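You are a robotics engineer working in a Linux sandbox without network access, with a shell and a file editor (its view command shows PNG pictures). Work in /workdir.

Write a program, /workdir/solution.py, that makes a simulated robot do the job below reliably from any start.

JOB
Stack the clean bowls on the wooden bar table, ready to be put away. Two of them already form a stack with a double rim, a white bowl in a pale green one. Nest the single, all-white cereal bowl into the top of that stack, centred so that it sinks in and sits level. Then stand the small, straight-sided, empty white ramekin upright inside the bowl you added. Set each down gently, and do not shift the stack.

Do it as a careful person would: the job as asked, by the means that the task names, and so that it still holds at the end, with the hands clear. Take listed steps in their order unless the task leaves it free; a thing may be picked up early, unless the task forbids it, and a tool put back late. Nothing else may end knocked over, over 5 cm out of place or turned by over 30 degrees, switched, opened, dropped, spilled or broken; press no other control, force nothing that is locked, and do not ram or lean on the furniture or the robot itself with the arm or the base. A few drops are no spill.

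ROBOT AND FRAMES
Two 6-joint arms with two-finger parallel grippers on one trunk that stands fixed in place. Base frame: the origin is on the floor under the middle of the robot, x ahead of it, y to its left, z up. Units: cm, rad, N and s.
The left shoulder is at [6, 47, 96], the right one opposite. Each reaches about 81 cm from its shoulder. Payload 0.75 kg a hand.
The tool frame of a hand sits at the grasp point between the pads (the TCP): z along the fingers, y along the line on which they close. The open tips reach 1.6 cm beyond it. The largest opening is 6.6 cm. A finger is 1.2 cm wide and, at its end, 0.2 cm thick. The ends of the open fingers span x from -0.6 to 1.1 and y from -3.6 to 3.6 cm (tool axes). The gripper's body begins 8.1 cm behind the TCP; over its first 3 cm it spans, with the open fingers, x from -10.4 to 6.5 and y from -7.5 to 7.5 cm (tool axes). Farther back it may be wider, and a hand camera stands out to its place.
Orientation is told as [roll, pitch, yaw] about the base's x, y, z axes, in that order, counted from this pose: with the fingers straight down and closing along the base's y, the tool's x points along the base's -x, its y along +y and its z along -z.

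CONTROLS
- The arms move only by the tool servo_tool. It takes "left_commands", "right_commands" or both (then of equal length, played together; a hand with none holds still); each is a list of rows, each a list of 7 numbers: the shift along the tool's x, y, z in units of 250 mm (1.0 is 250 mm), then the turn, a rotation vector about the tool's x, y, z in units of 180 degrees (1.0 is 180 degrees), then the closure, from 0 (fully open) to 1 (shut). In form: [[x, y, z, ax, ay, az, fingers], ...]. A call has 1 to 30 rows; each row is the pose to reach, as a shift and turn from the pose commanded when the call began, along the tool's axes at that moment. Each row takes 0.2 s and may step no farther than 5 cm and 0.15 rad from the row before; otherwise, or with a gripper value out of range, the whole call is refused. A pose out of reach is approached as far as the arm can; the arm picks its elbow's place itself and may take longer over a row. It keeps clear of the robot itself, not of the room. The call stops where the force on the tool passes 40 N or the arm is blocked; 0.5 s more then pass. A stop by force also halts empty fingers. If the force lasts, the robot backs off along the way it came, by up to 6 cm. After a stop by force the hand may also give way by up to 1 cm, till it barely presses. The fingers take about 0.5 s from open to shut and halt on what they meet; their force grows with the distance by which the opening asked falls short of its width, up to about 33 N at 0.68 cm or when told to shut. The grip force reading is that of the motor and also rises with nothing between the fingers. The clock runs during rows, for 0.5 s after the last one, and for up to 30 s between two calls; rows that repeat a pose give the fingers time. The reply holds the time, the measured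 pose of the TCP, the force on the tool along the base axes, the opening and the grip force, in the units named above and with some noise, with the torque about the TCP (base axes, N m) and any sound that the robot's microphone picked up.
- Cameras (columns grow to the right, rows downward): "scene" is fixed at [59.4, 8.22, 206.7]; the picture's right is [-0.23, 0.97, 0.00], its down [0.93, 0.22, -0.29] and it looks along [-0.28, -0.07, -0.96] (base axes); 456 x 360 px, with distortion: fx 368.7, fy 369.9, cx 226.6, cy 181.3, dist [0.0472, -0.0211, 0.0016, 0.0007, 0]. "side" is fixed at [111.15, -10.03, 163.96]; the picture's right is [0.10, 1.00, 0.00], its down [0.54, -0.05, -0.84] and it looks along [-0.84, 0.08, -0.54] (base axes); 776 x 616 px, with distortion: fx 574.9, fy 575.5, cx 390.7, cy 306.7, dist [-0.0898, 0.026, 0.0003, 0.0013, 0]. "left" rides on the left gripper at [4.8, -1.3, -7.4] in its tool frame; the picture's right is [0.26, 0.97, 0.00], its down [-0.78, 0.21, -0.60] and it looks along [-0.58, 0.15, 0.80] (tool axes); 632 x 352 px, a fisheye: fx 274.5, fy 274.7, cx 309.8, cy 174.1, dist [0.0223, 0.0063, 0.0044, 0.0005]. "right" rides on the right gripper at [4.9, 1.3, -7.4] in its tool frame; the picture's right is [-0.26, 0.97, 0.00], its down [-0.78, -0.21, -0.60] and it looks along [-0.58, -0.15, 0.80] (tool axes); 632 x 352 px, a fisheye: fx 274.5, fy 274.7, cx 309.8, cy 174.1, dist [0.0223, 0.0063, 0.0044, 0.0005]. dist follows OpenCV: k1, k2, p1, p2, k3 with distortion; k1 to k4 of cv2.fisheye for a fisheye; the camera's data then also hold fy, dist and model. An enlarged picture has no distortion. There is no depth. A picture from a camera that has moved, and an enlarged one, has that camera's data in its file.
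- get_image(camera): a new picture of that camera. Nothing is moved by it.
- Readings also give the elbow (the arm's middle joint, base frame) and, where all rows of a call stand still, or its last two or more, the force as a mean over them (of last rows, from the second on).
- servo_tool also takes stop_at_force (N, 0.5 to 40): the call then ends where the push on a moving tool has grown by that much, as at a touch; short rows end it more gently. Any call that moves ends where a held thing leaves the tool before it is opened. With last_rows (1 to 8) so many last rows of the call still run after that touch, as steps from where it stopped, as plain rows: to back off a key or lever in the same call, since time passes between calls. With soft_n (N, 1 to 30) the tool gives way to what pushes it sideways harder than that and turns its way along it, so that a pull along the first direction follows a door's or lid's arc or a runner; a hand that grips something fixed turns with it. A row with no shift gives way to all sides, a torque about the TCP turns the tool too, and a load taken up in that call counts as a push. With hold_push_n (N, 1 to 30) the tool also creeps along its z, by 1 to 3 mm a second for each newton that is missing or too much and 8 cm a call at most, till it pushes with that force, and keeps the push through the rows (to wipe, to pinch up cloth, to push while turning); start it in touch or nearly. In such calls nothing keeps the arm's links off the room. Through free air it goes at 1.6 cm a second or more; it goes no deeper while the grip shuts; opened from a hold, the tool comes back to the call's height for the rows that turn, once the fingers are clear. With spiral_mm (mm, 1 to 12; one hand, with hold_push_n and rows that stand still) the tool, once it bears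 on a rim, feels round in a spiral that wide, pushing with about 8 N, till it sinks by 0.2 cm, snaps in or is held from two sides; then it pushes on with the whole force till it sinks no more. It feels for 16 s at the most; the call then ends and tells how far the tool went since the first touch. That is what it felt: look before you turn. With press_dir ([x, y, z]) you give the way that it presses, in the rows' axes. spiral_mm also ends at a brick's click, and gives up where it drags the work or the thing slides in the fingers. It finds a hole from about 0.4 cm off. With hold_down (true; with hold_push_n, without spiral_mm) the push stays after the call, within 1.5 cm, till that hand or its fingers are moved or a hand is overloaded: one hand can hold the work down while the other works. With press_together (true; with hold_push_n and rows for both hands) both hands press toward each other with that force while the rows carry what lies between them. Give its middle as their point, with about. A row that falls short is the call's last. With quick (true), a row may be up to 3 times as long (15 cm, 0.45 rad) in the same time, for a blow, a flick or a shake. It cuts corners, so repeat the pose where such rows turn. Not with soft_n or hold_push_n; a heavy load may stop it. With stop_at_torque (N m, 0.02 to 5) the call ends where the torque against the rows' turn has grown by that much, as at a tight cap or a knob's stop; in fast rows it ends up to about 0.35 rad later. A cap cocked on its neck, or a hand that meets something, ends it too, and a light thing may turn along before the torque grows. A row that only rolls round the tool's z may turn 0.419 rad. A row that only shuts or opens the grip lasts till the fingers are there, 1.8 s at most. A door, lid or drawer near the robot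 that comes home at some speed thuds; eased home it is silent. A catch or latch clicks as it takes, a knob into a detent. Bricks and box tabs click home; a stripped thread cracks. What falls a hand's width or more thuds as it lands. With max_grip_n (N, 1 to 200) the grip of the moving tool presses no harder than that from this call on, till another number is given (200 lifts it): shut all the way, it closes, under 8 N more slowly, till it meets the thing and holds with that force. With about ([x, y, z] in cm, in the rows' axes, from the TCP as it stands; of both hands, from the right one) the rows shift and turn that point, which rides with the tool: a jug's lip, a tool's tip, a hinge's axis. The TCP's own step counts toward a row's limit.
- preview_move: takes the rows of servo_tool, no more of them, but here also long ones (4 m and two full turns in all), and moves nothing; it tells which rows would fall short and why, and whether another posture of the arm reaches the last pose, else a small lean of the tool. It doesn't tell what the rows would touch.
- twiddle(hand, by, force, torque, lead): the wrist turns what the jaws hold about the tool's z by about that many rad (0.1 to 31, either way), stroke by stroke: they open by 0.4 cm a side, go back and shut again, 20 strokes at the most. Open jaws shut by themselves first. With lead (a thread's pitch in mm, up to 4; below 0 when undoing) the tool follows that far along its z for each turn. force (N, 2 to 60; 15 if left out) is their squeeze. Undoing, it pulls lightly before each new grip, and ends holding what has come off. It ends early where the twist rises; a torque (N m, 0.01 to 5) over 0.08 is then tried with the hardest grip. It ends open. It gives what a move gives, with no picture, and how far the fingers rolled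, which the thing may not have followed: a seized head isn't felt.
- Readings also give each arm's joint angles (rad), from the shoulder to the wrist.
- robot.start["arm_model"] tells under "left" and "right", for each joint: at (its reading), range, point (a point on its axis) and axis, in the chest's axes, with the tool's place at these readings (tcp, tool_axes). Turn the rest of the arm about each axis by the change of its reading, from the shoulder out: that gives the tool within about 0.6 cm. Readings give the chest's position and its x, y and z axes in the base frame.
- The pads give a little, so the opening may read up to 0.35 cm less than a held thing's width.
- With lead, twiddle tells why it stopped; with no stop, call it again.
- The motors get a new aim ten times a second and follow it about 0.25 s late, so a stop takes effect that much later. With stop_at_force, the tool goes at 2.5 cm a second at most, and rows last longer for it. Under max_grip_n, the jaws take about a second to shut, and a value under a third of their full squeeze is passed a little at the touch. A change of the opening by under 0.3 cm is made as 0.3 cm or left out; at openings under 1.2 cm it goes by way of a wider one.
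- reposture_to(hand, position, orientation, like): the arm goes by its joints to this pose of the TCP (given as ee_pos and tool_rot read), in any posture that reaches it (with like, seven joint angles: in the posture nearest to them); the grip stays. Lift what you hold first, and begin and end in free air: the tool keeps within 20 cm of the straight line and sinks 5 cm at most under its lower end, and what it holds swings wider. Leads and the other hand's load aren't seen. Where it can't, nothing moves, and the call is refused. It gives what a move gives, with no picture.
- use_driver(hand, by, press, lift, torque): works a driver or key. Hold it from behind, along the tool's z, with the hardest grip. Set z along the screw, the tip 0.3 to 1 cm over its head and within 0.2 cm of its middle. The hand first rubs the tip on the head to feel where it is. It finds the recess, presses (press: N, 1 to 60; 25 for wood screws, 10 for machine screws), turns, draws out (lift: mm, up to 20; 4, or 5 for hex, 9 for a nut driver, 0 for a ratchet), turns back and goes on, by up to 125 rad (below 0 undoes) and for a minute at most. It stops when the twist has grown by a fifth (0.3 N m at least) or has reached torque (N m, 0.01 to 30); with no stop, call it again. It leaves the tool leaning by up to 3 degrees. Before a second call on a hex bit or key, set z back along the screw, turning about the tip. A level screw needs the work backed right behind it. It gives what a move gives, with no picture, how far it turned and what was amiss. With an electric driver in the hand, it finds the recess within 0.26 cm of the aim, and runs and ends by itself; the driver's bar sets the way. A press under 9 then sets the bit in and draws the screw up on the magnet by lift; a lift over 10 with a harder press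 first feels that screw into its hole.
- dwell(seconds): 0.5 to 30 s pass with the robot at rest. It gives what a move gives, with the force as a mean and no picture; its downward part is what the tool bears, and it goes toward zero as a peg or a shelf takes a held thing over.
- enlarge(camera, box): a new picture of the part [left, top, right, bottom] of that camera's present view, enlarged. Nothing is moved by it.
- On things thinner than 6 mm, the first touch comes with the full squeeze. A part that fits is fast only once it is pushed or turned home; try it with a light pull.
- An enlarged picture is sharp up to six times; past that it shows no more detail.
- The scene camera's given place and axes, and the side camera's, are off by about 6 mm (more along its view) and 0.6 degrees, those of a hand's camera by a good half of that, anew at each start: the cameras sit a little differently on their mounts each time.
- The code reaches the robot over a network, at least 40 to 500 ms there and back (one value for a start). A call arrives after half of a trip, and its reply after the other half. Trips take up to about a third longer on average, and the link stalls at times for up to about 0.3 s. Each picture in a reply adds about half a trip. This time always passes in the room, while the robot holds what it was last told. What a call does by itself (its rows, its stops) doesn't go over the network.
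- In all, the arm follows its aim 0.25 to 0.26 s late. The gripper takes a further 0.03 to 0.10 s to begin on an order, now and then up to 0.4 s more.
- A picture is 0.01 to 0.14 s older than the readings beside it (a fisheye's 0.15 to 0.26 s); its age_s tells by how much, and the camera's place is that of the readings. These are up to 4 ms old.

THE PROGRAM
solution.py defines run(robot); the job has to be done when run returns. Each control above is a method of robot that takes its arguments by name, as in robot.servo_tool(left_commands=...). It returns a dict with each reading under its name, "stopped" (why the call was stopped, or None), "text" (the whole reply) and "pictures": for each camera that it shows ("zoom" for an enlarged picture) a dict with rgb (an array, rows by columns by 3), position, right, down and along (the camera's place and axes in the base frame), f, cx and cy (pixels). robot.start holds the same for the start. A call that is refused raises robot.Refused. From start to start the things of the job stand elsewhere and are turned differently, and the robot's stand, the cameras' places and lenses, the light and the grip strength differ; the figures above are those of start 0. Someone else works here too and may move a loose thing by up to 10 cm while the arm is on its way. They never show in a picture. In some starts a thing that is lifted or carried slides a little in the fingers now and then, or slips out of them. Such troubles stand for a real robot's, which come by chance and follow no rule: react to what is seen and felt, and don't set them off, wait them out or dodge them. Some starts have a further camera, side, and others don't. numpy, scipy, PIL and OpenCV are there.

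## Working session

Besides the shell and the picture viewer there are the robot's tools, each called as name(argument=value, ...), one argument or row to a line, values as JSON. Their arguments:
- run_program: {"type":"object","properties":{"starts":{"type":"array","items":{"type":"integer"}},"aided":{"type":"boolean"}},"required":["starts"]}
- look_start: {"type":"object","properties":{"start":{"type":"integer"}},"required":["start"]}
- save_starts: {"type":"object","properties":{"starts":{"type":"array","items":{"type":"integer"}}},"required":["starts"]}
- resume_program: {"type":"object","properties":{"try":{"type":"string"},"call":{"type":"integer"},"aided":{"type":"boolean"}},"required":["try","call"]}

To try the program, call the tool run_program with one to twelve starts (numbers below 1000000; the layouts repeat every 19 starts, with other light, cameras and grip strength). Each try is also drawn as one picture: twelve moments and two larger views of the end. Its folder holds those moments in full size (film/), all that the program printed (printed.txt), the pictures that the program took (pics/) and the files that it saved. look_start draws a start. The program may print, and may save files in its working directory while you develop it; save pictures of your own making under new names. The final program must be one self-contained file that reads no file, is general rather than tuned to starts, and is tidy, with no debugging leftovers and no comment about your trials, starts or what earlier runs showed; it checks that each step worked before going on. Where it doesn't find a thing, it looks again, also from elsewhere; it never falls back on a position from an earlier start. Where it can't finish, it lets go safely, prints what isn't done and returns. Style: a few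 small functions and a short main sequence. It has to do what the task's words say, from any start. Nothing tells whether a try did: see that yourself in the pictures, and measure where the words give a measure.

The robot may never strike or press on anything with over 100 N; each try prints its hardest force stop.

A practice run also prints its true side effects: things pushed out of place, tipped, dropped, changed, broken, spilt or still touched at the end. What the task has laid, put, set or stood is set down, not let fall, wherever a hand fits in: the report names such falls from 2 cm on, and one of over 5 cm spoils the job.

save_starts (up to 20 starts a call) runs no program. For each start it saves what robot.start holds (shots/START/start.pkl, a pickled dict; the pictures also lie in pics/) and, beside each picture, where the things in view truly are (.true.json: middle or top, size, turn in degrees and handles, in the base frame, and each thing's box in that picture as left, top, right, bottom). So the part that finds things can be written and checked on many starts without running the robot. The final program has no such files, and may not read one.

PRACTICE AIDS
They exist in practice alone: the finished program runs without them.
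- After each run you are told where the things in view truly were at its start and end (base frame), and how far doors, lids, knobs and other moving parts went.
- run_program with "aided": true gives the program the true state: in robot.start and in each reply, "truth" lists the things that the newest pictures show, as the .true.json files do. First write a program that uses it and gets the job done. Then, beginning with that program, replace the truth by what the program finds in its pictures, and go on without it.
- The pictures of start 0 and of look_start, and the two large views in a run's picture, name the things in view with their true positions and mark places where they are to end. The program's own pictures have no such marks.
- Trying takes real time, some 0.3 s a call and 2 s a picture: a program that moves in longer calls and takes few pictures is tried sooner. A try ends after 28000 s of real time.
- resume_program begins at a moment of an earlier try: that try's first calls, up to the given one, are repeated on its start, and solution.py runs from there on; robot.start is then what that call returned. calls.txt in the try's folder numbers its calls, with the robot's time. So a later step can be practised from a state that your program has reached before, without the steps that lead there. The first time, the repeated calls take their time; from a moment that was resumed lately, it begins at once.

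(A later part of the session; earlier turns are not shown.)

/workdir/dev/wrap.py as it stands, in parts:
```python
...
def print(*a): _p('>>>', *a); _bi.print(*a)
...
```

```bash
cd /workdir/dev; cat motion.py
```

```text
class Lookout:
    """A camera that stands still, and the correction to its given pose."""

    def __init__(self, robot, camera, doubt):
        self.robot, self.camera, self.doubt = robot, camera, doubt
        self.offset, self.turned = np.zeros(3), np.eye(3)
        self.whole = None

    def trued(self, picture):
        view = View(picture)
        view.position, view.axes = view.position + self.offset, view.axes @ self.turned
        return view

    def look(self):
        self.whole = self.robot.get_image(camera=self.camera)["pictures"][self.camera]
        return self.trued(self.whole)

    def close_up(self, centre, radius):
        view = self.trued(self.whole)
        size = np.array(view.grey.shape[::-1])
        half = min(radius * view.scale(centre), size.min() / 2)
        middle = np.clip(view.pixels(centre), half, size - half)
        box = np.r_[middle - half, middle + half].round().astype(int).tolist()
        return self.trued(self.robot.enlarge(camera=self.camera, box=box)["pictures"]["zoom"])

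    def true_up(self, rims):
        """Make this camera agree with the known rims, and exactly so at the stack."""
        view = self.look()
        outline = np.vstack([rim.centre + rim_outline(v.edges[:1]) for v, rim in rims.items()])
        moved, self.turned, _ = fit_outline([view], outline, view.position, 2.5, [self.doubt] * 3)
        self.offset = -moved @ self.turned
        stack = rims[STACK]
        seen, share = fit_rim([self.close_up(stack.centre, 10)], STACK, stack, 1.2, 0)
        miss, ray = stack.centre - seen.centre, unit(stack.centre - view.position)
        self.offset += miss - (miss @ ray) * ray
        return share > 0.4


class Watch:
    """Keeps track of the vessels' rims with the fixed cameras and that of the resting hand."""

    def __init__(self, robot, arm):
        self.lookouts = [Lookout(robot, camera, 0) for camera in ("scene", "side")
                         if camera in robot.start["pictures"]]
        self.rims = {}
        with suppress(Trouble):
            self.survey()
        arm.move(POST, orientation(POST_TURN))
        self.lookouts.append(Lookout(robot, arm.side, 0.13))
        self.survey()
        self.lookouts = [lookout for lookout in self.lookouts if lookout.true_up(self.rims)]
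        if not self.lookouts:
            raise Trouble("no camera has a clear view of the stack")

    def survey(self):
        for vessel in (STACK, BOWL, RAMEKIN):
            if vessel not in self.rims:
                place = self.search(vessel).centre
                self.rims[vessel] = Rim(np.r_[place[:2], TABLE + vessel.height], UP)

    def search(self, vessel):
        """Look for the vessel all over the table, with one camera after another."""
        others = [rim for other, rim in self.rims.items() if other.height > vessel.height]
        for lookout in self.lookouts:
            for place in circles(lookout.look(), vessel, 4):
                if all(gap(place, rim.centre) > 9 for rim in others):
                    view = lookout.close_up(place, vessel.edges[0] + 3)
                    rim, share = fit_rim([view], vessel, Rim(place, UP), 2.0, 0.02)
                    if share > 0.6:
                        return rim
        raise Trouble(f"the {vessel.name} is not to be seen")

    def sees(self, vessel, guess, shift=1.2, lean=0.08):
        """Whether the vessel is near the guess; if so, its rim is noted."""
        radius = vessel.edges[0] + shift + 1.5
        views = [lookout.close_up(guess.centre, radius) for lookout in self.lookouts]
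        rim, share = fit_rim(views, vessel, guess, shift, lean)
        if share > 0.25:
            self.rims[vessel] = rim
        return share > 0.25

    def seat(self, vessel):
        """Where the middle of the vessel's rim is to end."""
        return self.rims[SEATS[vessel].base].centre + SEATS[vessel].height * UP

    def rise(self, vessel):
        """How far above its seat the vessel was last seen."""
        return self.rims[vessel].centre[2] - self.seat(vessel)[2]

    def locate(self, vessel):
        """Find the vessel anew, in its seat or else on the table."""
        if not self.sees(vessel, Rim(self.seat(vessel) + UP, UP), 2.0, 0.25) or self.rise(vessel) < -0.6:
            self.rims[vessel] = self.search(vessel)

    def seated(self, vessel, rise, degrees):
        rim = self.rims[vessel]
        centred = gap(rim.centre, self.seat(vessel)) < 1.2
        return centred and self.rise(vessel) < rise and np.degrees(tilt(rim)) < degrees


# ---------------------------------------------------------------- moving

class Arm:
    def __init__(self, robot, side):
        self.robot, self.side = robot, side
        self.shoulder = np.add(robot.start["chest position"], robot.start["arm_model"][side]["point"][1])
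        self.closure, self.held = 0.0, None
        self.read(robot.start)
        self.home = self.source = self.position, self.axes
        camera = View(robot.start["pictures"][side])
        self.eye, self.gaze = (camera.position - self.position) @ self.axes, camera.axes @ self.axes
        self.trust = 0.6

    def read(self, reply):
        self.position = np.array(reply[self.side + "_ee_pos"], float)
        self.axes = orientation(reply[self.side + "_tool_rot"])
        self.width, self.force = reply[self.side + "_width"], reply[self.side + "_ft_force"]

    def play(self, rows):
        try:
            reply = self.robot.servo_tool(**{self.side + "_commands": np.array(rows).tolist()})
        except self.robot.Refused as refusal:
            raise Trouble(f"a move was refused: {refusal}") from refusal
        self.read(reply)
        if reply["stopped"]:
            raise Trouble(f"a move was stopped: {reply['stopped']}")

    def within_reach(self, position, axes):
        """The axes, leant toward the shoulder as far as it takes to get to the position."""
        hinge = unit(np.cross(UP, self.shoulder - position))
        for angle in np.arange(0, 0.9, 0.01):
            leant = turn(hinge * angle) @ axes
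            if np.linalg.norm(position - HAND * leant[:, 2] - self.shoulder) < REACH:
                break
        return leant

    def glide(self, position, axes, pace=3.0):
        """Go straight to the pose, by about pace a row, easing in and out."""
        shift = (position - self.position) @ self.axes
        spin = Rotation.from_matrix(self.axes.T @ axes).as_rotvec()
        count = min(29, 2 + int(max(np.linalg.norm(shift) / pace, np.linalg.norm(spin) / 0.11)))
        parts = np.r_[1:count + 1, count] / count
        parts -= np.sin(2 * np.pi * parts) / 20
        self.play([[*shift * part / 25, *spin * part / np.pi, self.closure] for part in parts])

    def move(self, position, axes=None, pace=3.0):
        self.glide(position, self.within_reach(position, self.axes if axes is None else axes), pace)

    def nudge(self, shift):
        self.glide(self.position + shift, self.axes)

    def hoist(self, height):
        """Rise a little by the shoulder alone: the hand swerves when all its joints reverse."""
        goal = self.position[2] + height
        for _ in range(12):
            if self.position[2] > goal - 0.15:
                return
            hinge = unit(np.cross(self.position - HAND * self.axes[:, 2] - self.shoulder, UP))
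            swung = turn(hinge * 0.4 / gap(self.position, self.shoulder))
            self.glide(self.shoulder + swung @ (self.position - self.shoulder), swung @ self.axes)

    def lower(self, depth):
        """Sink in small steps by that depth. Tells whether hand or load bore on something first."""
        start, friction = self.position[2], -np.inf
        for _ in range(24):
            height = self.position[2]
            if start - height > depth - 0.1:
                return False
            self.nudge(-0.22 * UP)
            if start - self.position[2] < 0.6:
                friction = max(friction, self.force[2])
            if height - self.position[2] < 0.12 and self.force[2] > np.clip(friction + 2.5, 8, 20):
                break
        self.nudge(0.25 * UP)
        return True

    def jaws(self, *widths):
        closures = 1 - np.array(widths) / OPEN
        self.closure = closures[-1]
        self.play([[0] * 6 + [closure] for closure in closures])

    def holding(self):
        return self.closure == 1 and self.width > 0.15

    def view(self):
        """A picture from the hand's camera, whose place is trued on the open fingers."""
        view = View(self.robot.get_image(camera=self.side)["pictures"][self.side])
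        view.position, view.axes = self.position + self.axes @ self.eye, self.gaze @ self.axes.T
        fingers = self.position + finger_outline() @ self.axes.T
        shift, _, share = fit_outline([view], fingers, self.position, 1.3)
        if share > self.trust:
            self.eye, self.trust = self.eye - shift @ self.axes, share
            view.position -= shift
        return view


def grip_pose(arm, vessel, rim, swing, depth=DEEP):
    """The pose that takes the vessel by its wall, swung so far round from the handiest place."""
    grip = GRIPS[vessel]
    aside = 0.9 * np.arctan2(HAND * np.sin(grip.lean), grip.radius)
    out = turn(UP * (aside + swing)) @ unit((arm.shoulder - rim.centre) * [1, 1, 0])
    upright = turn_between(UP, rim.normal) @ np.column_stack([np.cross(UP, out), out, -UP])
    wall = upright @ turn([grip.slope, 0, 0])
    pinch = rim.centre + grip.radius * upright[:, 1] + depth / 2 * np.cos(grip.lean) * wall[:, 2]
    axes = wall @ turn([0, grip.lean, 0])
    return pinch - axes @ [0.3, 0, TIP - depth / 2], axes


def choose_swing(arm, vessel, rims):
    """The place on the rim that is easy to reach and keeps the hand off the other things."""
    def cost(swing):
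        position, axes = grip_pose(arm, vessel, rims[vessel], swing)
        leant = arm.within_reach(position, axes)
        corners = position + np.vstack([HAND_CORNERS, HAND_CORNERS * [1, -1, 1]]) @ leant.T
        room = min(max(gap(corner, rim.centre) - other.edges[0], corner[2] - rim.centre[2])
                   for corner in corners for other, rim in rims.items() if other is not vessel)
        room = min(room, corners[:, 2].min() - TABLE + 1)
        return 0.3 * abs(swing) + 2 * np.linalg.norm(leant - axes) + max(0, 2.5 - room)

    return min(np.radians(np.arange(-60, GRIPS[vessel].most_swing + 1, 10)), key=cost)


# ---------------------------------------------------------------- the job

def observe(arm, watch, vessel, shift=1.5, lean=0.1):
    """See where the held vessel is, and note how it sits in the hand."""
    guess = Rim(arm.position + arm.axes @ arm.held.centre, arm.axes @ arm.held.normal)
    if not arm.holding():
        raise Trouble(f"the {vessel.name} is not in the hand")
    if not (watch.sees(vessel, guess, shift, lean) or watch.sees(vessel, guess, 4, 0.4)):
        raise Trouble(f"the held {vessel.name} is not to be seen")
    rim = watch.rims[vessel]
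    arm.held = Rim((rim.centre - arm.position) @ arm.axes, rim.normal @ arm.axes)
    return rim


def take(arm, watch, vessel):
    """Shut the fingers on the wall between them and lift the vessel a little."""
    arm.jaws(*np.linspace(arm.width, 0, 4)[1:], 0)
    arm.source = arm.position, arm.axes
    arm.hoist(1.0)
    arm.move(arm.position + 2 * UP, pace=0.7)
    observe(arm, watch, vessel, 3.5, 0.2)


def pick(arm, watch, vessel):
    """Steer the fingers over the vessel's wall by the hand's camera, and take it."""
    rim, blocked = watch.rims[vessel], False
    nested = gap(rim.centre, watch.seat(vessel)) < 5
    swing = choose_swing(arm, vessel, watch.rims)
    position, axes = grip_pose(arm, vessel, rim, swing)
    arm.move(position - 10 * axes[:, 2] * [1, 1, 0] + 12 * UP, axes)
    for step in range(9):
        before = rim
        rim, share = fit_rim([arm.view()], vessel, rim, *((1.8, 0.06) if step else (5, 0.15)))
        if share < 0.3 or (step > 2 and gap(rim.centre, before.centre) > 1):
            raise Trouble(f"the {vessel.name} is no longer where it was")
        position, axes = grip_pose(arm, vessel, rim, swing, SHALLOW if nested else DEEP)
        height = (arm.position - position) @ rim.normal
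        aside = gap(arm.position - height * rim.normal, position)
        if step == 1 and nested:
            arm.jaws(GRIPS[vessel].narrow)
        if step == 0:
            arm.move(position + 5 * unit(rim.normal - axes[:, 2]), axes, pace=1.5)
        elif aside > min(0.55, arm.width / 4) or not -0.6 < height < 3:
            arm.move(position + 2.2 * rim.normal, axes, pace=1.5)
        elif height < (0.8 if blocked else 0.3):
            arm.held = Rim((rim.centre - position) @ axes, rim.normal @ axes)
            return take(arm, watch, vessel)
        elif blocked and nested:
            break
        else:
            blocked = arm.lower(height)
    raise Trouble(f"the fingers could not be set on the {vessel.name}")


def bring(arm, vessel, goal, swing=0.0):
    """Move the held vessel so that its rim lies level round the goal."""
    _, axes = grip_pose(arm, vessel, Rim(goal, UP), swing)
    axes = turn_between(axes @ arm.held.normal, UP) @ axes
    arm.move(goal - axes @ arm.held.centre, axes, pace=1.3)


def carry(arm, watch, vessel):
    """Raise the vessel beside what it goes into, and bring it over that."""
    base = SEATS[vessel].base
    for _ in range(3):
        over = watch.rims[base].centre + (vessel.height + 2.2) * UP
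        away = (watch.rims[vessel].centre - over) * [1, 1, 0]
        bring(arm, vessel, over + unit(away) * min(np.linalg.norm(away), 15))
        observe(arm, watch, vessel, 2.5, 0.15)
        bring(arm, vessel, over)
        observe(arm, watch, vessel, 2.5, 0.15)
        if watch.sees(base, watch.rims[base], 0.6, 0.01):
            return
        bring(arm, vessel, over + 15 * unit((arm.shoulder - over) * [1, 1, 0]))
        observe(arm, watch, vessel, 2.5, 0.15)
        watch.rims[base] = watch.search(base)
    raise Trouble(f"the {base.name} keeps eluding the cameras")


def centre(arm, watch, vessel, swing):
    """Hold the vessel level and centred, a little above its seat."""
    goal = watch.seat(vessel) + (SEATS[vessel].leeway + 0.8) * UP
    bring(arm, vessel, goal + 2 * UP, swing)
    for step in range(8):
        rim = observe(arm, watch, vessel)
        miss = goal - rim.centre
        if step < 4 and (abs(miss[2]) > 0.6 or tilt(rim) > 0.045):
            bring(arm, vessel, goal, swing)
        elif gap(goal, rim.centre) > 0.13:
            arm.nudge(miss * [1, 1, 0])
        else:
            return
    if gap(goal, rim.centre) > 0.5:
        raise Trouble(f"the {vessel.name} could not be centred")


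def touch_down(arm, watch, vessel, swing=0.0):
    """Lower the held vessel into its seat till it bears there."""
    for _ in range(3):
        centre(arm, watch, vessel, swing)
        arm.lower(3.5)
        observe(arm, watch, vessel)
        if watch.rise(vessel) < SEATS[vessel].leeway:
            return
    raise Trouble(f"the {vessel.name} does not go down into its seat")


def slide_off(arm):
    """Ease the grip on the bowl, draw the fingers back from the stack's rim and open them."""
    arm.jaws(arm.width + 0.45)
    arm.hoist(DEEP - SHALLOW)
    arm.jaws(GRIPS[BOWL].narrow)


def nest_bowl(arm, watch):
    """Set the bowl into the stack. If it doesn't sink in level, turn it till it does."""
    touch_down(arm, watch, BOWL)
    slide_off(arm)
    if watch.sees(BOWL, watch.rims[BOWL]) and watch.seated(BOWL, SUNK, 4):
        return
    swings = [0, 12, -12, 6, -6] if watch.rise(BOWL) < SUNK else [12, -12, 6, -6, 0]
    take(arm, watch, BOWL)
    for swing in np.radians(swings):
        touch_down(arm, watch, BOWL, swing)
        if watch.rise(BOWL) < SUNK:
            break
    slide_off(arm)


def stand_ramekin(arm, watch):
    """Set the ramekin into the bowl. If it tilts, take a fresh grip and set it down again."""
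    for attempt in range(3):
        if attempt:
            x, _, z = watch.rims[RAMEKIN].normal @ arm.axes
            axes = arm.axes @ turn([0, GRIPS[RAMEKIN].lean - np.arctan2(x, -z), 0])
            arm.glide(arm.position + TIP * (arm.axes - axes)[:, 2], axes)
            take(arm, watch, RAMEKIN)
        touch_down(arm, watch, RAMEKIN)
        arm.jaws(arm.width + 0.75)
        if watch.sees(RAMEKIN, watch.rims[RAMEKIN]) and watch.seated(RAMEKIN, SUNK, 4.5):
            return


def put_back(arm):
    """Set what is held down where it was taken."""
    position, axes = arm.source
    height = max(arm.position[2], TABLE + 16)
    for place in (np.r_[arm.position[:2], height], np.r_[position[:2], height], position + 2 * UP):
        with suppress(Trouble):
            arm.move(place, axes, pace=1.3)
    with suppress(Trouble):
        arm.lower(3.5)
    with suppress(Trouble):
        arm.jaws(arm.width + 0.75)


def withdraw(arm):
    """Draw the fingers off the wall and take the hand home."""
    with suppress(Trouble):
        arm.hoist(1.0)
        arm.jaws(np.clip(arm.width, GRIPS[RAMEKIN].narrow, OPEN))
        arm.hoist(1.0)
        arm.move(arm.position - 3.5 * arm.axes[:, 2], pace=1.0)
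    with suppress(Trouble):
        inward = 8 * unit((arm.shoulder - arm.position) * [1, 1, 0])
        arm.move(arm.position + inward + max(0, TABLE + 19 - arm.position[2]) * UP)
        arm.jaws(OPEN)
        arm.move(*arm.home)


def add(arm, watch, vessel, set_down, degrees):
    """Put the vessel in its seat, and see with the hand away that it sits level there."""
    for _ in range(6):
        try:
            pick(arm, watch, vessel)
            carry(arm, watch, vessel)
            set_down(arm, watch)
        except Trouble as trouble:
            print(f"Looking again: {trouble}.")
            if arm.holding():
                put_back(arm)
        withdraw(arm)
        watch.locate(vessel)
        if watch.seated(vessel, 1.2, degrees):
            return
    raise Trouble(f"the {vessel.name} could not be seated")


def run(robot):
    left, right = Arm(robot, "left"), Arm(robot, "right")
    to_do = [BOWL, RAMEKIN]
    try:
        watch = Watch(robot, right)
        add(left, watch, BOWL, nest_bowl, 6.5)
        to_do.remove(BOWL)
        watch.rims = {PILE: watch.rims[BOWL], RAMEKIN: watch.rims[RAMEKIN]}
        add(left, watch, RAMEKIN, stand_ramekin, 9)
        print("The bowl is nested in the stack, and the ramekin stands in it.")
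    except Trouble as trouble:
        print(f"Not put in place: the {' and the '.join(v.name for v in to_do)}; {trouble}.")
    with suppress(Trouble):
        right.move(*right.home)
```

```bash
cd /workdir/dev; cat wrap.py; cat summ.py; cat show.py; ls /workdir /workdir/runs | head -100
```

```text
# ======== debugging wrapper
import pickle as _pk, traceback as _tb, inspect as _ins, builtins as _bi
np.set_printoptions(precision=2, suppress=True, linewidth=250)
_LOG = []; _STATE = {'truth': None, 'n': 0, 'nudge': ''}; _TXT = []
_NOSIDE = True
def _p(*a): _TXT.append(' '.join(map(str, a)))
def print(*a): _p('>>>', *a); _bi.print(*a)
class _Proxy:
    def __init__(s, robot):
        s._r = robot; s.start = dict(robot.start); s.Refused = robot.Refused
        if _NOSIDE and int(robot.start['pictures']['scene']['position'][0] * 100) % 2: _p('>>> NOSIDE'); s.start['pictures'] = {k: v for k, v in s.start['pictures'].items() if k != 'side'}
    def __getattr__(s, name):
        f = getattr(s._r, name)
        def call(**kw):
            r = f(**kw); _STATE['n'] += 1
            for p in r.get('pictures', {}).values(): p['call'] = _STATE['n']; p['cam'] = kw.get('camera'); p['truth'] = r.get('truth')
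            if name == 'servo_tool':
                h = 'left' if 'left_commands' in kw else 'right'; rows = kw[h + '_commands']
                who = [fr.function for fr in _ins.stack()[1:7] if fr.function not in ('play', 'move', 'glide', 'nudge', 'jaws', 'bring')][0]
                _p(f"#{_STATE['n']} t{r['time']} {who} n{len(rows)} d{np.array(rows[-1][:3])*25} r{np.linalg.norm(rows[-1][3:6])*180:.0f} p{r[h+'_ee_pos']} F{r[h+'_ft_force']} w{r[h+'_width']} g{r[h+'_finger_force']} q6 {r[h+'_joint angles'][-1]}", r['stopped'] or '', *[l for l in r['text'].split('\n') if 'sound' in l or 'hear' in l or 'short' in l])
            _LOG.append(('call', name, kw, {k: v for k, v in r.items() if k != 'pictures'}))
            return r
        return call
def _true(vessel, views, at):
    want = {'bowl': 'cereal bowl', 'stack': 'sage bowl', 'ramekin': 'ramekin', 'stack of three': 'cereal bowl'}[vessel.name]
    c = [th for v in views for th in v.lens.get('truth') or [] if th['name'] == want and 'centre' in th]
    sage = [th for v in views for th in v.lens.get('truth') or [] if th['name'] == 'sage bowl']
    if vessel.name == 'bowl' and sage: c = [th for th in c if not (gap(np.array(th['centre']), np.array(sage[0]['centre'])) < 1.5 and th['centre'][2] < sage[0]['centre'][2])]
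    return (c[0] if c else None), (sage[0] if sage else None)
def _pack(views): return [({**v.lens, 'rgb': cv2.imencode('.jpg', v.lens['rgb'], [1, 97])[1]}, v.position.copy(), v.axes.copy()) for v in views]
def _shares(views, outline):
    out = []
    for v in views:
        pixel, bright, there = v.edges(outline, 2)
        out.append(float((there & (abs(((v.pixels(outline[:, 0]) - pixel) * bright).sum(1)) < 1.2)).mean()))
    return np.array(out)
_fit_rim = fit_rim
def fit_rim(views, vessel, guess, shift, lean):
    rim, share = _fit_rim(views, vessel, guess, shift, lean)
    th, sage = _true(vessel, views, rim.centre); mid = rim.centre - rim.normal * (2.12 if vessel.name == 'ramekin' else 3.1)
    who = [fr.function for fr in _ins.stack()[1:5] if fr.function not in ('sees', 'observe')][0]
    each = _shares(views, rim.centre + rim_outline(vessel.edges) @ turn_between(UP, rim.normal).T)
    _p(f"  fit[{who}] {vessel.name} {','.join(v.lens.get('cam')[:2] for v in views)}#{views[-1].lens.get('call')} c{rim.centre} n{rim.normal[:2]} dg{np.linalg.norm(rim.centre - guess.centre):.1f} share {share:.2f} {each}",
          f"| true {th['centre']} t{th['tilt']} y{th['yaw']} err {mid - th['centre']}" if th else '', f"sage {sage['centre']} y{sage['yaw']}" if sage and who in ('touch_down', 'nest_bowl', 'stand_ramekin', 'locate') else '')
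    _LOG.append(('fit', who, vessel.name, _pack(views), tuple(guess), shift, lean, tuple(rim), share, th))
    return rim, share
_fit_outline = fit_outline
def fit_outline(views, outline, origin, shift, spin=(0, 0, 0)):
    out = _fit_outline(views, outline, origin, shift, spin)
    who = _ins.stack()[1].function
    if who != 'fit_rim': _p(f"  outline[{who}] {views[0].lens.get('cam')} shift{out[0]} turn{np.degrees(Rotation.from_matrix(out[1]).as_rotvec())} share {out[2]:.2f}")
    return out
_choose = choose_swing
def choose_swing(arm, vessel, rims):
    s = _choose(arm, vessel, rims); p, a = grip_pose(arm, vessel, rims[vessel], s)
    _p(f"  swing {np.degrees(s):.0f} pitch {np.degrees(Rotation.from_matrix(a.T @ arm.within_reach(p, a)).magnitude()):.0f}")
    return s
_run = run
def run(robot):
    try: _run(_Proxy(robot))
    except Exception: print(_tb.format_exc())
    finally:
        _pk.dump(_LOG, open('log.pkl', 'wb')); open('trace.txt', 'w').write('\n'.join(_TXT) + '\n')
# usage: summ.py prefix : short account of each try
import sys,glob,re,pickle,numpy as np
for d in sorted(glob.glob(f'/workdir/runs/{sys.argv[1]}_start*'),key=lambda s:int(s.split('start')[-1])):
    try: L=open(d+'/trace.txt').read().split('\n')
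    except FileNotFoundError: print(d,'no trace'); continue
    print('==',d.split('/')[-1],[l.split()[1] for l in L if l.startswith('#')][-1], 'grip',max(float(x) for x in re.findall(r' g([\d.]+) ','\n'.join(L))))
    last=''; prev=None
    for l in L:
        if l.startswith('#'): last=' '.join(l.split()[:3])
        if l.startswith('>>>') and 'is nested in' not in l: print('  ',last,l[:95])
        m=re.match(r'  fit\[(\w+)\] (.+?) (\S+)#(\d+) c\[(.*?)\] n\[(.*?)\] dg(\S+) share (\S+)',l)
        if m and m[1] in('set_down','touch_down','nest_bowl','stand_ramekin','locate','take'):
            c=np.array(m[5].split(),float); n=np.degrees(np.linalg.norm(np.array(m[6].split(),float)))
            t=re.search(r'true (\[.*?\]) (t\S+) (y\S+)',l); s=re.search(r'sage (.*)',l)
            if m[1]=='take' and n<9: continue
            print(f' {m[1][:3]} {m[2][:1]}#{m[4]} z{c[2]-100:.1f} t{n:.0f} s{m[8][1:]} |',*([f"z{float(t[1][1:-1].split(',')[2])-100:.1f}",t[2],t[3][:-2]] if t else ''),s[1].replace(' ','').replace(',104.1]',']')[:-2] if s else '')
# usage: show.py run call [call...] : the pictures of the fits that ended at these calls
import sys; from dbg import *
exec(open('vision.py').read())
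V={v.name:v for v in (BOWL,STACK,PILE,RAMEKIN)}
def fits(run):
    for e in pickle.load(open(f'/workdir/runs/{run}/log.pkl','rb')):
        if e[0]!='fit': continue
        views=[]
        for lens,p,a in e[3]:
            v=View({**lens,'rgb':cv2.imdecode(lens['rgb'],1)}); v.position,v.axes=p,a; views.append(v)
        yield dict(who=e[1],vessel=V[e[2]],views=views,guess=Rim(*e[4]),shift=e[5],lean=e[6],rim=Rim(*e[7]),share=e[8],true=e[9],call=views[-1].lens.get('call'))
if __name__=='__main__':
    ims=[]
    for f in fits(sys.argv[1]):
        if str(f['call']) in sys.argv[2:]:
            o=f['rim'].centre+rim_outline(f['vessel'].edges,30)@turn_between(UP,f['rim'].normal).T
            ims+=[draw(v,o,r=16) for v in f['views']]
    mont(ims,'/workdir/m1.png',3,420)
/workdir:
dev
m1.png
m2.png
m3.png
pics
runs
shots
solution.py
start0

/workdir/runs:
002_start0
003_start0
004_start0
005_start0
006_start0
007_start0
009_start0
010_start10
010_start11
010_start13
010_start2
011_start11
011_start13
012_start11
012_start13
013_start1
013_start13
013_start4
014_start22
014_start24
014_start25
014_start26
014_start27
014_start28
015_start27
016_start27
017_start27
018_start27
019_start27
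020_start24
020_start28
020_start31
020_start33
020_start34
020_start35
021_start28
021_start31
021_start33
021_start35
022_start36
022_start37
022_start38
022_start39
022_start40
022_start48
022_start49
022_start51
```

```bash
cd /workdir; ls shots | tr '\n' ' '; ls shots/100 shots/100/pics 2>/dev/null; python3 - <<'E'
import json,glob,numpy as np
for s in range(100,119):
    fs=glob.glob(f'/workdir/shots/{s}/pics/*scene*.true.json')
    t=json.load(open(fs[0]))
    things=t if isinstance(t,list) else t.get('things',t)
    if s==100: print(things)
    d={}
    for th in things:
        if 'centre' in th: d.setdefault(th['name'],[]).append(np.array(th['centre']))
    st=d['sage bowl'][0]; b=[c for c in d['cereal bowl'] if np.linalg.norm((c-st)[:2])>3][0]; r=d['ramekin'][0]
    f=lambda c:(round(float(np.linalg.norm((c-st)[:2])),1),int(np.degrees(np.arctan2(*(c-st)[1::-1]))%360))
    print(s,s%19,st[:2],'bowl',b[:2],f(b),'ram',r[:2],f(r),[ (k,v[0][:2].round().tolist()) for k,v in d.items() if k not in('sage bowl','cereal bowl','ramekin')])
E
```

```text
0 1 10 100 101 102 103 104 105 106 107 108 109 11 110 111 112 113 114 115 116 117 118 119 12 13 14 15 16 17 18 2 3 4 5 6 7 8 9 shots/100:
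pics
start.pkl

shots/100/pics:
000_left.json
000_left.png
000_left.true.json
000_right.json
000_right.png
000_right.true.json
000_scene.json
000_scene.png
000_scene.true.json
000_side.json
000_side.png
000_side.true.json
[{'name': 'cereal bowl', 'centre': [50.0, -3.0, 103.1], 'size': [14.8, 14.1, 6.2], 'yaw': 90.0, 'tilt': 0, 'foot_top_z': [100.0, 106.2], 'box': [205, 224, 260, 279]}, {'name': 'pantry bowl', 'top': [56.0, 17.0, 100.5], 'size': [5.2, 5.2], 'yaw': 90.0}, {'name': 'ramekin', 'centre': [39.5, 14.0, 102.1], 'size': [8.6, 8.6, 4.2], 'yaw': 0.0, 'tilt': 0, 'foot_top_z': [100.0, 104.2], 'box': [268, 191, 299, 223]}, {'name': 'sage bowl', 'centre': [56.0, 17.0, 104.0], 'size': [14.8, 14.1, 6.2], 'yaw': 90.0, 'tilt': 0, 'foot_top_z': [100.9, 107.1], 'box': [282, 232, 339, 290]}, {'name': 'cereal bowl', 'centre': [56.0, 17.0, 103.1], 'size': [14.8, 14.1, 6.2], 'yaw': 90.0, 'tilt': 0, 'foot_top_z': [100.0, 106.2], 'box': [282, 244, 313, 290]}]
100 5 [56. 17.] bowl [50. -3.] (20.9, 253) ram [39.5 14. ] (16.8, 190) []
101 6 [46. 17.] bowl [31.9 -1.8] (23.5, 233) ram [29.3 22. ] (17.4, 163) []
102 7 [46. 12.] bowl [ 32.4 -10.1] (25.9, 238) ram [29.3 16.9] (17.4, 163) []
103 8 [46. 12.] bowl [40. -8.] (20.9, 253) ram [29.9 16.3] (16.7, 165) []
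104 9 [56. 17.] bowl [42.4 -4.2] (25.2, 237) ram [38.4 18.9] (17.7, 173) []Traceback (most recent call last):
  File "<stdin>", line 10, in <module>
KeyError: 'sage bowl'
```

```bash
cd /workdir; grep -n "" runs/022_start48/trace.txt | tail -42 | cut -c1-230
```

```text
103:#106 t118.1 lower n3 d[-0.12  0.01  0.18] r0 p[29.25, 8.88, 105.12] F[2.6, -1.5, 7.1] w6.6 g0.1 q6 2.52 
104:#107 t119.3 lower n3 d[-0.12  0.01  0.18] r0 p[29.26, 8.88, 104.92] F[1.1, -1.4, 7.4] w6.6 g0.0 q6 2.517 
105:#108 t120.5 lower n3 d[-0.12  0.01  0.18] r0 p[29.25, 8.86, 104.69] F[0.4, -0.4, 7.1] w6.6 g0.1 q6 2.515 
106:#109 t121.6 lower n3 d[-0.12  0.01  0.18] r0 p[29.25, 8.91, 104.38] F[1.7, -1.0, 7.2] w6.6 g0.0 q6 2.513 
107:#110 t122.8 lower n3 d[-0.12  0.01  0.18] r0 p[29.24, 8.85, 104.28] F[1.1, -0.8, 7.7] w6.6 g0.0 q6 2.51 
108:#111 t124.0 lower n3 d[-0.12  0.01  0.18] r0 p[29.22, 8.89, 104.01] F[0.9, -1.6, 6.7] w6.6 g0.0 q6 2.505 
109:#112 t125.2 lower n3 d[-0.12  0.01  0.18] r0 p[29.22, 8.89, 103.83] F[0.6, -0.1, 7.0] w6.6 g0.0 q6 2.503 
110:#113 t126.3 lower n3 d[-0.12  0.01  0.18] r0 p[29.24, 8.86, 103.59] F[1.2, -2.1, 7.0] w6.6 g0.0 q6 2.501 
111:  outline[view] left shift[ 0.01 -0.02 -0.06] turn[0. 0. 0.] share 0.77
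112:  fit[pick] ramekin le#114 c[ 33.1    8.8  104.41] n[-0.03 -0.03] dg0.1 share 0.69 [0.69] | true [33.3, 9.1, 102.1] t0 y-4.0 err [-0.13 -0.23  0.2 ] 
113:#115 t129.0 take n4 d[0. 0. 0.] r0 p[29.31, 8.86, 103.51] F[0.8, -1.2, 7.9] w0.74 g33.5 q6 2.494 
114:#116 t130.2 hoist n3 d[ 0.17  0.02 -0.37] r1 p[29.31, 8.87, 103.51] F[3.0, -2.6, 3.2] w0.74 g32.9 q6 2.494 
115:#117 t131.3 hoist n3 d[ 0.17  0.02 -0.37] r1 p[29.3, 8.87, 103.51] F[4.1, -4.8, 0.3] w0.74 g32.9 q6 2.496 
116:#118 t132.5 hoist n3 d[ 0.17  0.02 -0.37] r1 p[29.28, 8.88, 103.51] F[11.2, -13.4, 3.3] w0.74 g33.0 q6 2.494 
117:#119 t133.7 hoist n3 d[ 0.17  0.02 -0.37] r1 p[29.2, 8.93, 103.56] F[10.8, -13.9, 2.2] w0.71 g33.2 q6 2.498 
118:#120 t134.9 hoist n3 d[ 0.17  0.02 -0.37] r1 p[29.11, 9.03, 103.73] F[6.3, -9.1, -4.5] w0.71 g33.0 q6 2.499 
119:#121 t136.0 hoist n3 d[ 0.17  0.02 -0.37] r1 p[29.09, 9.11, 104.21] F[10.2, -11.7, 1.4] w0.71 g32.8 q6 2.501 
120:#122 t137.2 hoist n3 d[ 0.17  0.02 -0.37] r1 p[29.07, 9.16, 104.65] F[10.0, -12.1, 2.4] w0.71 g32.9 q6 2.503 
121:#123 t138.8 take n5 d[ 1.14 -0.1  -1.64] r0 p[28.91, 9.34, 106.16] F[0.2, -0.7, -10.8] w0.71 g32.8 q6 2.524 
122:  fit[take] ramekin sc,ri#125 c[ 32.7   10.2  107.03] n[-0.06  0.06] dg0.8 share 0.49 [0.3  0.68] | true [32.8, 10.0, 105.0] t5 y3.0 err [ 0.03  0.07 -0.08] 
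123:#126 t142.8 carry n9 d[ 5.16 -3.13 -5.65] r6 p[31.22, 9.08, 115.27] F[-3.0, 1.6, -2.6] w0.0 g23.5 q6 2.632 stopped in row 8 (left hand): the held thing left the tool; the commanded pose is now the measured one heard: thud, thu
124:>>> Looking again: a move was stopped: stopped in row 8 (left hand): the held thing left the tool; the commanded pose is now the measured one.
125:#127 t143.9 hoist n3 d[ 0.09  0.08 -0.42] r1 p[31.24, 9.07, 115.27] F[5.4, -5.8, 3.7] w0.0 g24.1 q6 2.632 
126:#128 t145.1 hoist n3 d[ 0.09  0.08 -0.42] r1 p[31.23, 9.08, 115.27] F[3.9, -2.8, -2.7] w0.0 g23.7 q6 2.632 
127:#129 t146.3 hoist n3 d[ 0.09  0.08 -0.42] r1 p[31.17, 9.12, 115.35] F[5.6, -4.8, -1.5] w0.0 g23.9 q6 2.632 
128:#130 t147.4 hoist n3 d[ 0.09  0.08 -0.42] r1 p[31.04, 9.31, 115.97] F[9.6, -11.5, 6.4] w0.0 g23.2 q6 2.632 
129:#131 t148.6 hoist n3 d[ 0.09  0.08 -0.42] r1 p[30.92, 9.41, 116.2] F[4.1, -4.5, -2.7] w0.0 g23.5 q6 2.632 
130:#132 t149.6 withdraw n1 d[0. 0. 0.] r0 p[30.9, 9.44, 116.28] F[7.1, -8.7, 3.3] w1.7 g0.1 q6 2.632 
131:#133 t150.8 hoist n3 d[ 0.09  0.08 -0.42] r1 p[30.77, 9.56, 116.77] F[9.9, -11.0, 7.2] w1.7 g0.1 q6 2.632 
132:#134 t151.9 hoist n3 d[ 0.09  0.08 -0.42] r1 p[30.67, 9.72, 117.07] F[8.3, -9.4, 5.0] w1.7 g0.0 q6 2.632 
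133:#135 t153.1 hoist n3 d[ 0.09  0.08 -0.42] r1 p[30.57, 9.89, 117.57] F[8.5, -10.8, 6.2] w1.7 g0.2 q6 2.632 
134:#136 t154.8 withdraw n6 d[ 0.  -0.  -3.5] r0 p[30.01, 11.86, 120.09] F[0.3, -2.1, -9.1] w1.7 g0.0 q6 2.632 
135:#137 t156.4 withdraw n5 d[-6.01  3.08 -4.28] r0 p[25.58, 18.53, 120.9] F[8.4, -10.2, 9.2] w1.7 g0.0 q6 2.59 
136:#138 t157.4 withdraw n1 d[0. 0. 0.] r0 p[25.57, 18.56, 120.81] F[9.3, -8.4, 10.3] w6.6 g0.1 q6 2.59 
137:#139 t161.8 withdraw n19 d[-25.03  -9.89 -11.41] r105 p[29.93, 47.28, 115.76] F[10.3, -0.2, 10.1] w6.6 g0.1 q6 -0.024 
138:  fit[locate] ramekin sc,ri#141 c[ 51.97   4.57 108.73] n[-0.33 -0.23] dg3.1 share 0.09 [0.07 0.12] | true [70.6, -91.1, 2.1] t0 y-170.0 err [-17.94  96.15 104.69] 
139:  fit[search] ramekin sc#143 c[ 61.38 -25.08 104.91] n[0. 0.] dg0.8 share 0.07 [0.07] | true [70.6, -91.1, 2.1] t0 y-170.0 err [ -9.22  66.02 100.69] 
140:  fit[search] ramekin ri#145 c[ 25.08  28.75 103.15] n[0. 0.] dg1.3 share 0.05 [0.05] | true [70.6, -91.1, 2.1] t0 y-170.0 err [-45.53 119.84  98.93] 
141:  fit[search] ramekin ri#146 c[ 25.28  -7.5  101.71] n[-0. -0.] dg2.6 share 0.05 [0.05] | true [70.6, -91.1, 2.1] t0 y-170.0 err [-45.32  83.61  97.49] 
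142:  fit[search] ramekin ri#147 c[ 34.68  34.15 103.3 ] n[ 0.   -0.01] dg1.1 share 0.11 [0.12] | true [70.6, -91.1, 2.1] t0 y-170.0 err [-35.93 125.27  99.08] 
143:>>> Not put in place: the ramekin; the ramekin is not to be seen.
144:#148 t170.1 run n19 d[-34.83  -1.5  -11.44] r107 p[30.54, -46.53, 115.61] F[12.5, 0.8, 12.7] w6.6 g0.1 q6 0.005 
```

```bash
cd /workdir; python3 - <<'E'
import json,glob,numpy as np
for s in range(100,119):
    d={}
    for f in glob.glob(f'/workdir/shots/{s}/pics/*.true.json'):
        for th in json.load(open(f)):
            if 'centre' in th: d.setdefault(th['name'],[]).append(np.array(th['centre']))
            if th['name']=='pantry bowl': st=np.array(th['top'])
    if 'sage bowl' in d: st=d['sage bowl'][0]
    b=[c for c in d['cereal bowl'] if np.linalg.norm((c-st)[:2])>3][0]; r=d['ramekin'][0]
    f=lambda c:(round(float(np.linalg.norm((c-st)[:2])),1),int(np.degrees(np.arctan2(*(c-st)[1::-1]))%360))
    print(s%19,st[:2],'bowl',b[:2],f(b),'ram',r[:2],f(r),[ (k,v[0][:2].round().tolist()) for k,v in d.items() if k not in('sage bowl','cereal bowl','ramekin')])
E
grep -l "left the tool" runs/0[12]*/trace.txt | while read f; do echo $f; grep -B1 "left the tool" $f | grep -v Looking | cut -c1-130; done
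```

```text
runs/010_start10/trace.txt
  fit[take] bowl sc,si,ri#31 c[ 46.56 -12.06 109.12] n[-0.18  0.23] dg2.2 share 0.74 [0.86 0.95 0.39] | true [46.6, -12.5, 106.1] 
#32 t40.6 carry n10 d[-3.08 -3.69 -8.2 ] r7 p[41.4, -3.68, 114.88] F[3.1, -5.4, 4.3] w0.0 g24.5 q6 1.623 stopped in row 8 (left ha
--
#198 t208.1 take n4 d[0. 0. 0.] r0 p[45.29, 11.36, 109.04] F[-3.2, 2.2, -1.6] w0.35 g30.9 q6 1.773 
#199 t210.2 take n7 d[ 0.04 -1.32 -2.7 ] r0 p[44.93, 11.66, 112.18] F[1.2, -2.8, 3.0] w0.0 g23.6 q6 1.773 stopped in row 5 (left h
runs/010_start11/trace.txt
  fit[take] bowl sc,si,ri#31 c[ 40.32  -6.44 107.7 ] n[0.02 0.06] dg2.7 share 0.51 [0.49 0.82 0.25] | true [40.5, -7.8, 104.5] t4 
#32 t50.9 carry n10 d[-3.77 -0.55 -8.42] r8 p[36.88, 0.18, 112.15] F[6.0, -10.1, 8.3] w0.0 g20.6 q6 1.609 stopped in row 6 (left h
--
  fit[take] bowl sc,si,ri#143 c[ 45.    13.27 109.49] n[ 0.26 -0.2 ] dg2.8 share 0.59 [0.25 0.91 0.62] | true [44.7, 12.9, 106.7] 
#144 t205.2 centre n6 d[-1.47  0.14 -0.44] r22 p[41.38, 17.74, 113.57] F[-2.4, 2.9, -4.4] w0.0 g20.3 q6 1.122 stopped in row 6 (le
--
  fit[take] ramekin sc,si,ri#294 c[ 27.72  14.37 106.17] n[0.04 0.  ] dg1.5 share 0.36 [0.28 0.58 0.2 ] | true [28.0, 13.4, 103.8]
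#295 t417.6 carry n10 d[ 5.89 -4.04 -5.71] r5 p[27.57, 12.26, 114.55] F[1.2, -4.2, 3.9] w0.0 g20.2 q6 2.616 stopped in row 9 (left
runs/010_start13/trace.txt
  fit[take] ramekin sc,si,ri#249 c[ 48.13   6.7  110.06] n[-0.03  0.1 ] dg0.6 share 0.54 [0.71 0.62 0.29] | true [46.1, 6.5, 107.8
#250 t280.6 centre n4 d[ 0.05 -0.3  -2.21] r10 p[42.19, 6.09, 110.83] F[10.5, -10.8, 8.4] w0.0 g25.9 q6 2.723 stopped in row 1 (le
runs/012_start11/trace.txt
  fit[centre] bowl sc,si,ri#182 c[ 45.66  13.02 109.06] n[ 0.19 -0.05] dg1.3 share 0.62 [0.45 0.85 0.57] | true [45.5, 12.2, 106.1
#183 t248.1 centre n4 d[ 0.19  0.34 -0.13] r11 p[38.88, 15.73, 111.66] F[-3.9, 6.5, -5.7] w0.0 g20.1 q6 2.368 stopped in row 3 (le
runs/013_start13/trace.txt
  fit[take] ramekin sc,si,ri#101 c[ 33.28   4.59 106.69] n[0.   0.01] dg2.1 share 0.45 [0.58 0.02 0.75] | true [31.1, 4.5, 104.7] 
#102 t124.7 carry n9 d[ 3.27  0.14 -7.17] r2 p[27.24, 4.98, 112.66] F[5.1, -8.9, 8.2] w0.0 g25.3 q6 2.543 stopped in row 6 (left h
runs/020_start28/trace.txt
  fit[take] bowl sc,si,ri#39 c[ 44.17  -3.98 109.99] n[0.03 0.08] dg1.9 share 0.57 [0.85 0.15 0.72] | true [42.5, -3.0, 106.9] t5 
#40 t52.0 carry n10 d[-7.24  0.29 -6.36] r10 p[42.64, 8.89, 114.53] F[-7.8, 7.9, -9.4] w0.0 g25.9 q6 1.58 stopped in row 10 (left 
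--
  fit[take] bowl sc,si,ri#82 c[ 41.74   7.49 108.65] n[-0.05  0.03] dg2.1 share 0.61 [0.78 0.33 0.71] | true [40.4, 8.7, 105.7] t3
#83 t111.5 carry n9 d[-4.97 -5.41 -5.34] r19 p[39.19, 16.41, 116.91] F[-6.5, 6.7, -8.7] w0.0 g24.4 q6 1.529 stopped in row 9 (left
--
#188 t238.4 hoist n3 d[-0.02 -0.07 -0.41] r0 p[49.73, 21.29, 110.76] F[16.4, -10.1, 3.7] w0.67 g8.5 q6 1.574 
#189 t240.6 take n5 d[-0.09 -0.87 -1.8 ] r0 p[49.52, 21.39, 113.33] F[-2.1, -0.6, -1.2] w0.0 g23.8 q6 1.571 stopped in row 5 (left
runs/020_start31/trace.txt
  fit[carry] bowl sc,si,ri#41 c[ 37.8   -7.04 115.47] n[-0.05  0.08] dg0.8 share 0.44 [0.18 0.41 0.71] | true [37.4, -6.2, 112.7] 
#42 t51.4 carry n13 d[-12.39   5.66  -2.2 ] r15 p[40.56, 10.53, 117.33] F[0.1, 0.4, 1.1] w0.0 g26.1 q6 1.583 stopped in row 12 (le
runs/021_start28/trace.txt
  fit[take] ramekin sc,si,ri#178 c[ 38.84  18.03 106.95] n[-0.08  0.02] dg1.8 share 0.46 [0.7  0.1  0.59] | true [37.5, 19.3, 104.
#179 t220.2 carry n9 d[ 5.98 -3.03 -5.78] r5 p[35.92, 18.29, 112.18] F[-1.7, 0.8, -1.1] w0.0 g25.0 q6 2.566 stopped in row 5 (left
runs/022_start37/trace.txt
  fit[take] ramekin sc,si,ri#151 c[ 39.1    8.87 106.9 ] n[-0.06  0.07] dg0.9 share 0.47 [0.53 0.19 0.68] | true [38.8, 8.8, 104.8
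#152 t209.1 carry n9 d[ 4.08 -0.52 -6.76] r5 p[35.0, 8.18, 109.69] F[3.7, -3.3, 3.1] w0.0 g16.1 q6 2.611 stopped in row 4 (left ha
runs/022_start40/trace.txt
  fit[take] bowl sc,si,ri#96 c[ 50.26  16.24 109.45] n[ 0.3  -0.16] dg4.5 share 0.84 [0.85 0.78 0.91] | true [49.4, 17.7, 106.5] t
#97 t108.9 centre n6 d[-0.29 -0.25 -0.28] r20 p[44.53, 21.71, 113.44] F[-5.9, 3.7, -7.4] w0.0 g23.7 q6 1.585 stopped in row 4 (lef
runs/022_start48/trace.txt
  fit[take] ramekin sc,ri#125 c[ 32.7   10.2  107.03] n[-0.06  0.06] dg0.8 share 0.49 [0.3  0.68] | true [32.8, 10.0, 105.0] t5 y3
#126 t142.8 carry n9 d[ 5.16 -3.13 -5.65] r6 p[31.22, 9.08, 115.27] F[-3.0, 1.6, -2.6] w0.0 g23.5 q6 2.632 stopped in row 8 (left 
runs/022_start51/trace.txt
  fit[take] bowl sc,ri#36 c[ 31.73 -13.88 110.04] n[-0.09  0.16] dg2.2 share 0.63 [0.39 0.89] | true [32.3, -16.1, 107.1] t9 y96.0
#37 t47.5 carry n12 d[-8.42  2.05 -9.07] r10 p[35.18, -0.07, 115.48] F[7.6, -11.4, 10.4] w0.0 g26.3 q6 1.562 stopped in row 12 (leTraceback (most recent call last):
  File "<stdin>", line 7, in <module>
TypeError: string indices must be integers, not 'str'
```

View /workdir/start0/pics/000_side.png

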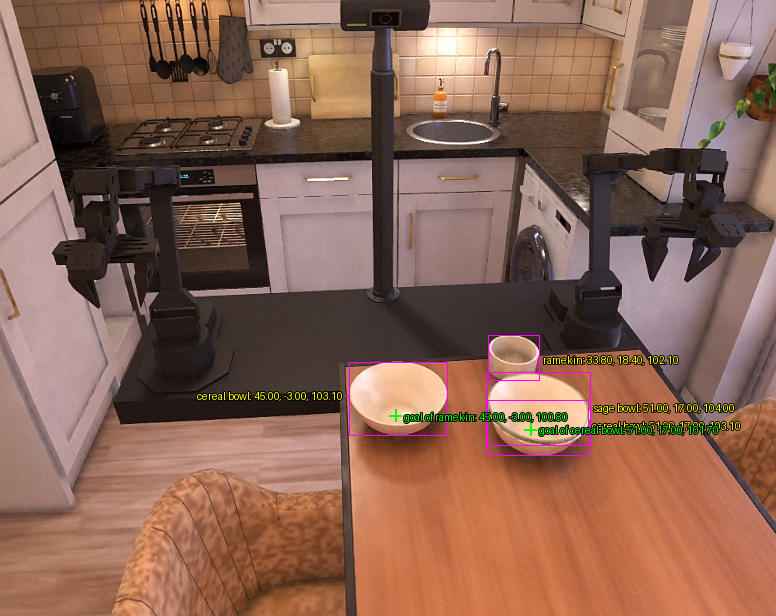

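```bash
cd /workdir; python3 - <<'E'
import json,glob,numpy as np
for s in range(100,119):
    d={}
    for f in glob.glob(f'/workdir/shots/{s}/pics/*.true.json'):
        t=json.load(open(f)); t=t if isinstance(t,list) else t['things']
        for th in t:
            if 'centre' in th: d.setdefault(th['name'],[]).append(np.array(th['centre']))
            if th['name']=='pantry bowl' and 'top' in th: st=np.array(th['top'])
    if 'sage bowl' in d: st=d['sage bowl'][0]
    b=[c for c in d['cereal bowl'] if np.linalg.norm((c-st)[:2])>3][0]; r=d['ramekin'][0]
    f=lambda c:(round(float(np.linalg.norm((c-st)[:2])),1),int(np.degrees(np.arctan2(*(c-st)[1::-1]))%360))
    print(s%19,st[:2],'bowl',b[:2],f(b),'ram',r[:2],f(r),[ (k,v[0][:2].round().tolist()) for k,v in d.items() if k not in('sage bowl','cereal bowl','ramekin')])
E
cat runs/022_start37/printed.txt | tail -20; ls runs/022_start37
```

```text
5 [56. 17.] bowl [50. -3.] (20.9, 253) ram [39.5 14. ] (16.8, 190) []
6 [46. 17.] bowl [31.9 -1.8] (23.5, 233) ram [29.3 22. ] (17.4, 163) []
7 [46. 12.] bowl [ 32.4 -10.1] (25.9, 238) ram [29.3 16.9] (17.4, 163) []
8 [46. 12.] bowl [40. -8.] (20.9, 253) ram [29.9 16.3] (16.7, 165) []
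9 [56. 17.] bowl [42.4 -4.2] (25.2, 237) ram [38.4 18.9] (17.7, 173) []
10 [51.  7.] bowl [ 45. -13.] (20.9, 253) ram [33.3  9.1] (17.8, 173) []
11 [46. 12.] bowl [40. -8.] (20.9, 253) ram [28.  13.3] (18.0, 175) []
12 [46.  7.] bowl [ 31.1 -15.4] (26.9, 236) ram [30.5  5.4] (15.6, 185) []
13 [46.  7.] bowl [ 32.6 -16.3] (26.9, 240) ram [31.6  4.4] (14.6, 190) []
14 [46.  7.] bowl [ 33.6 -13.9] (24.3, 239) ram [32.5  5.9] (13.5, 184) []
15 [46. 12.] bowl [40. -8.] (20.9, 253) ram [28.5  7.1] (18.2, 195) []
16 [46.  7.] bowl [ 40. -13.] (20.9, 253) ram [32.2  2.1] (14.6, 199) []
17 [51. 12.] bowl [37.3 -8.6] (24.7, 236) ram [34.3  6.1] (17.7, 199) []
18 [51. 12.] bowl [45. -8.] (20.9, 253) ram [33.5  6.9] (18.2, 196) []
0 [51. 17.] bowl [45. -3.] (20.9, 253) ram [33.8 18.4] (17.3, 175) []
1 [56. 17.] bowl [50. -3.] (20.9, 253) ram [40.5 11. ] (16.6, 201) []
2 [51. 17.] bowl [35.8 -6.3] (27.8, 236) ram [33.9 11.5] (18.0, 197) []
3 [51. 12.] bowl [45. -8.] (20.9, 253) ram [35.5 11.8] (15.5, 180) []
4 [46.  7.] bowl [ 40. -13.] (20.9, 253) ram [30.4  3.6] (16.0, 192) []
Looking again: the ramekin is no longer where it was.
Looking again: a move was stopped: stopped in row 4 (left hand): the held thing left the tool; the commanded pose is now the measured one.
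The bowl is nested in the stack, and the ramekin stands in it.
calls.txt
film
film.png
log.pkl
pics
printed.txt
solution.py
trace.txt
```

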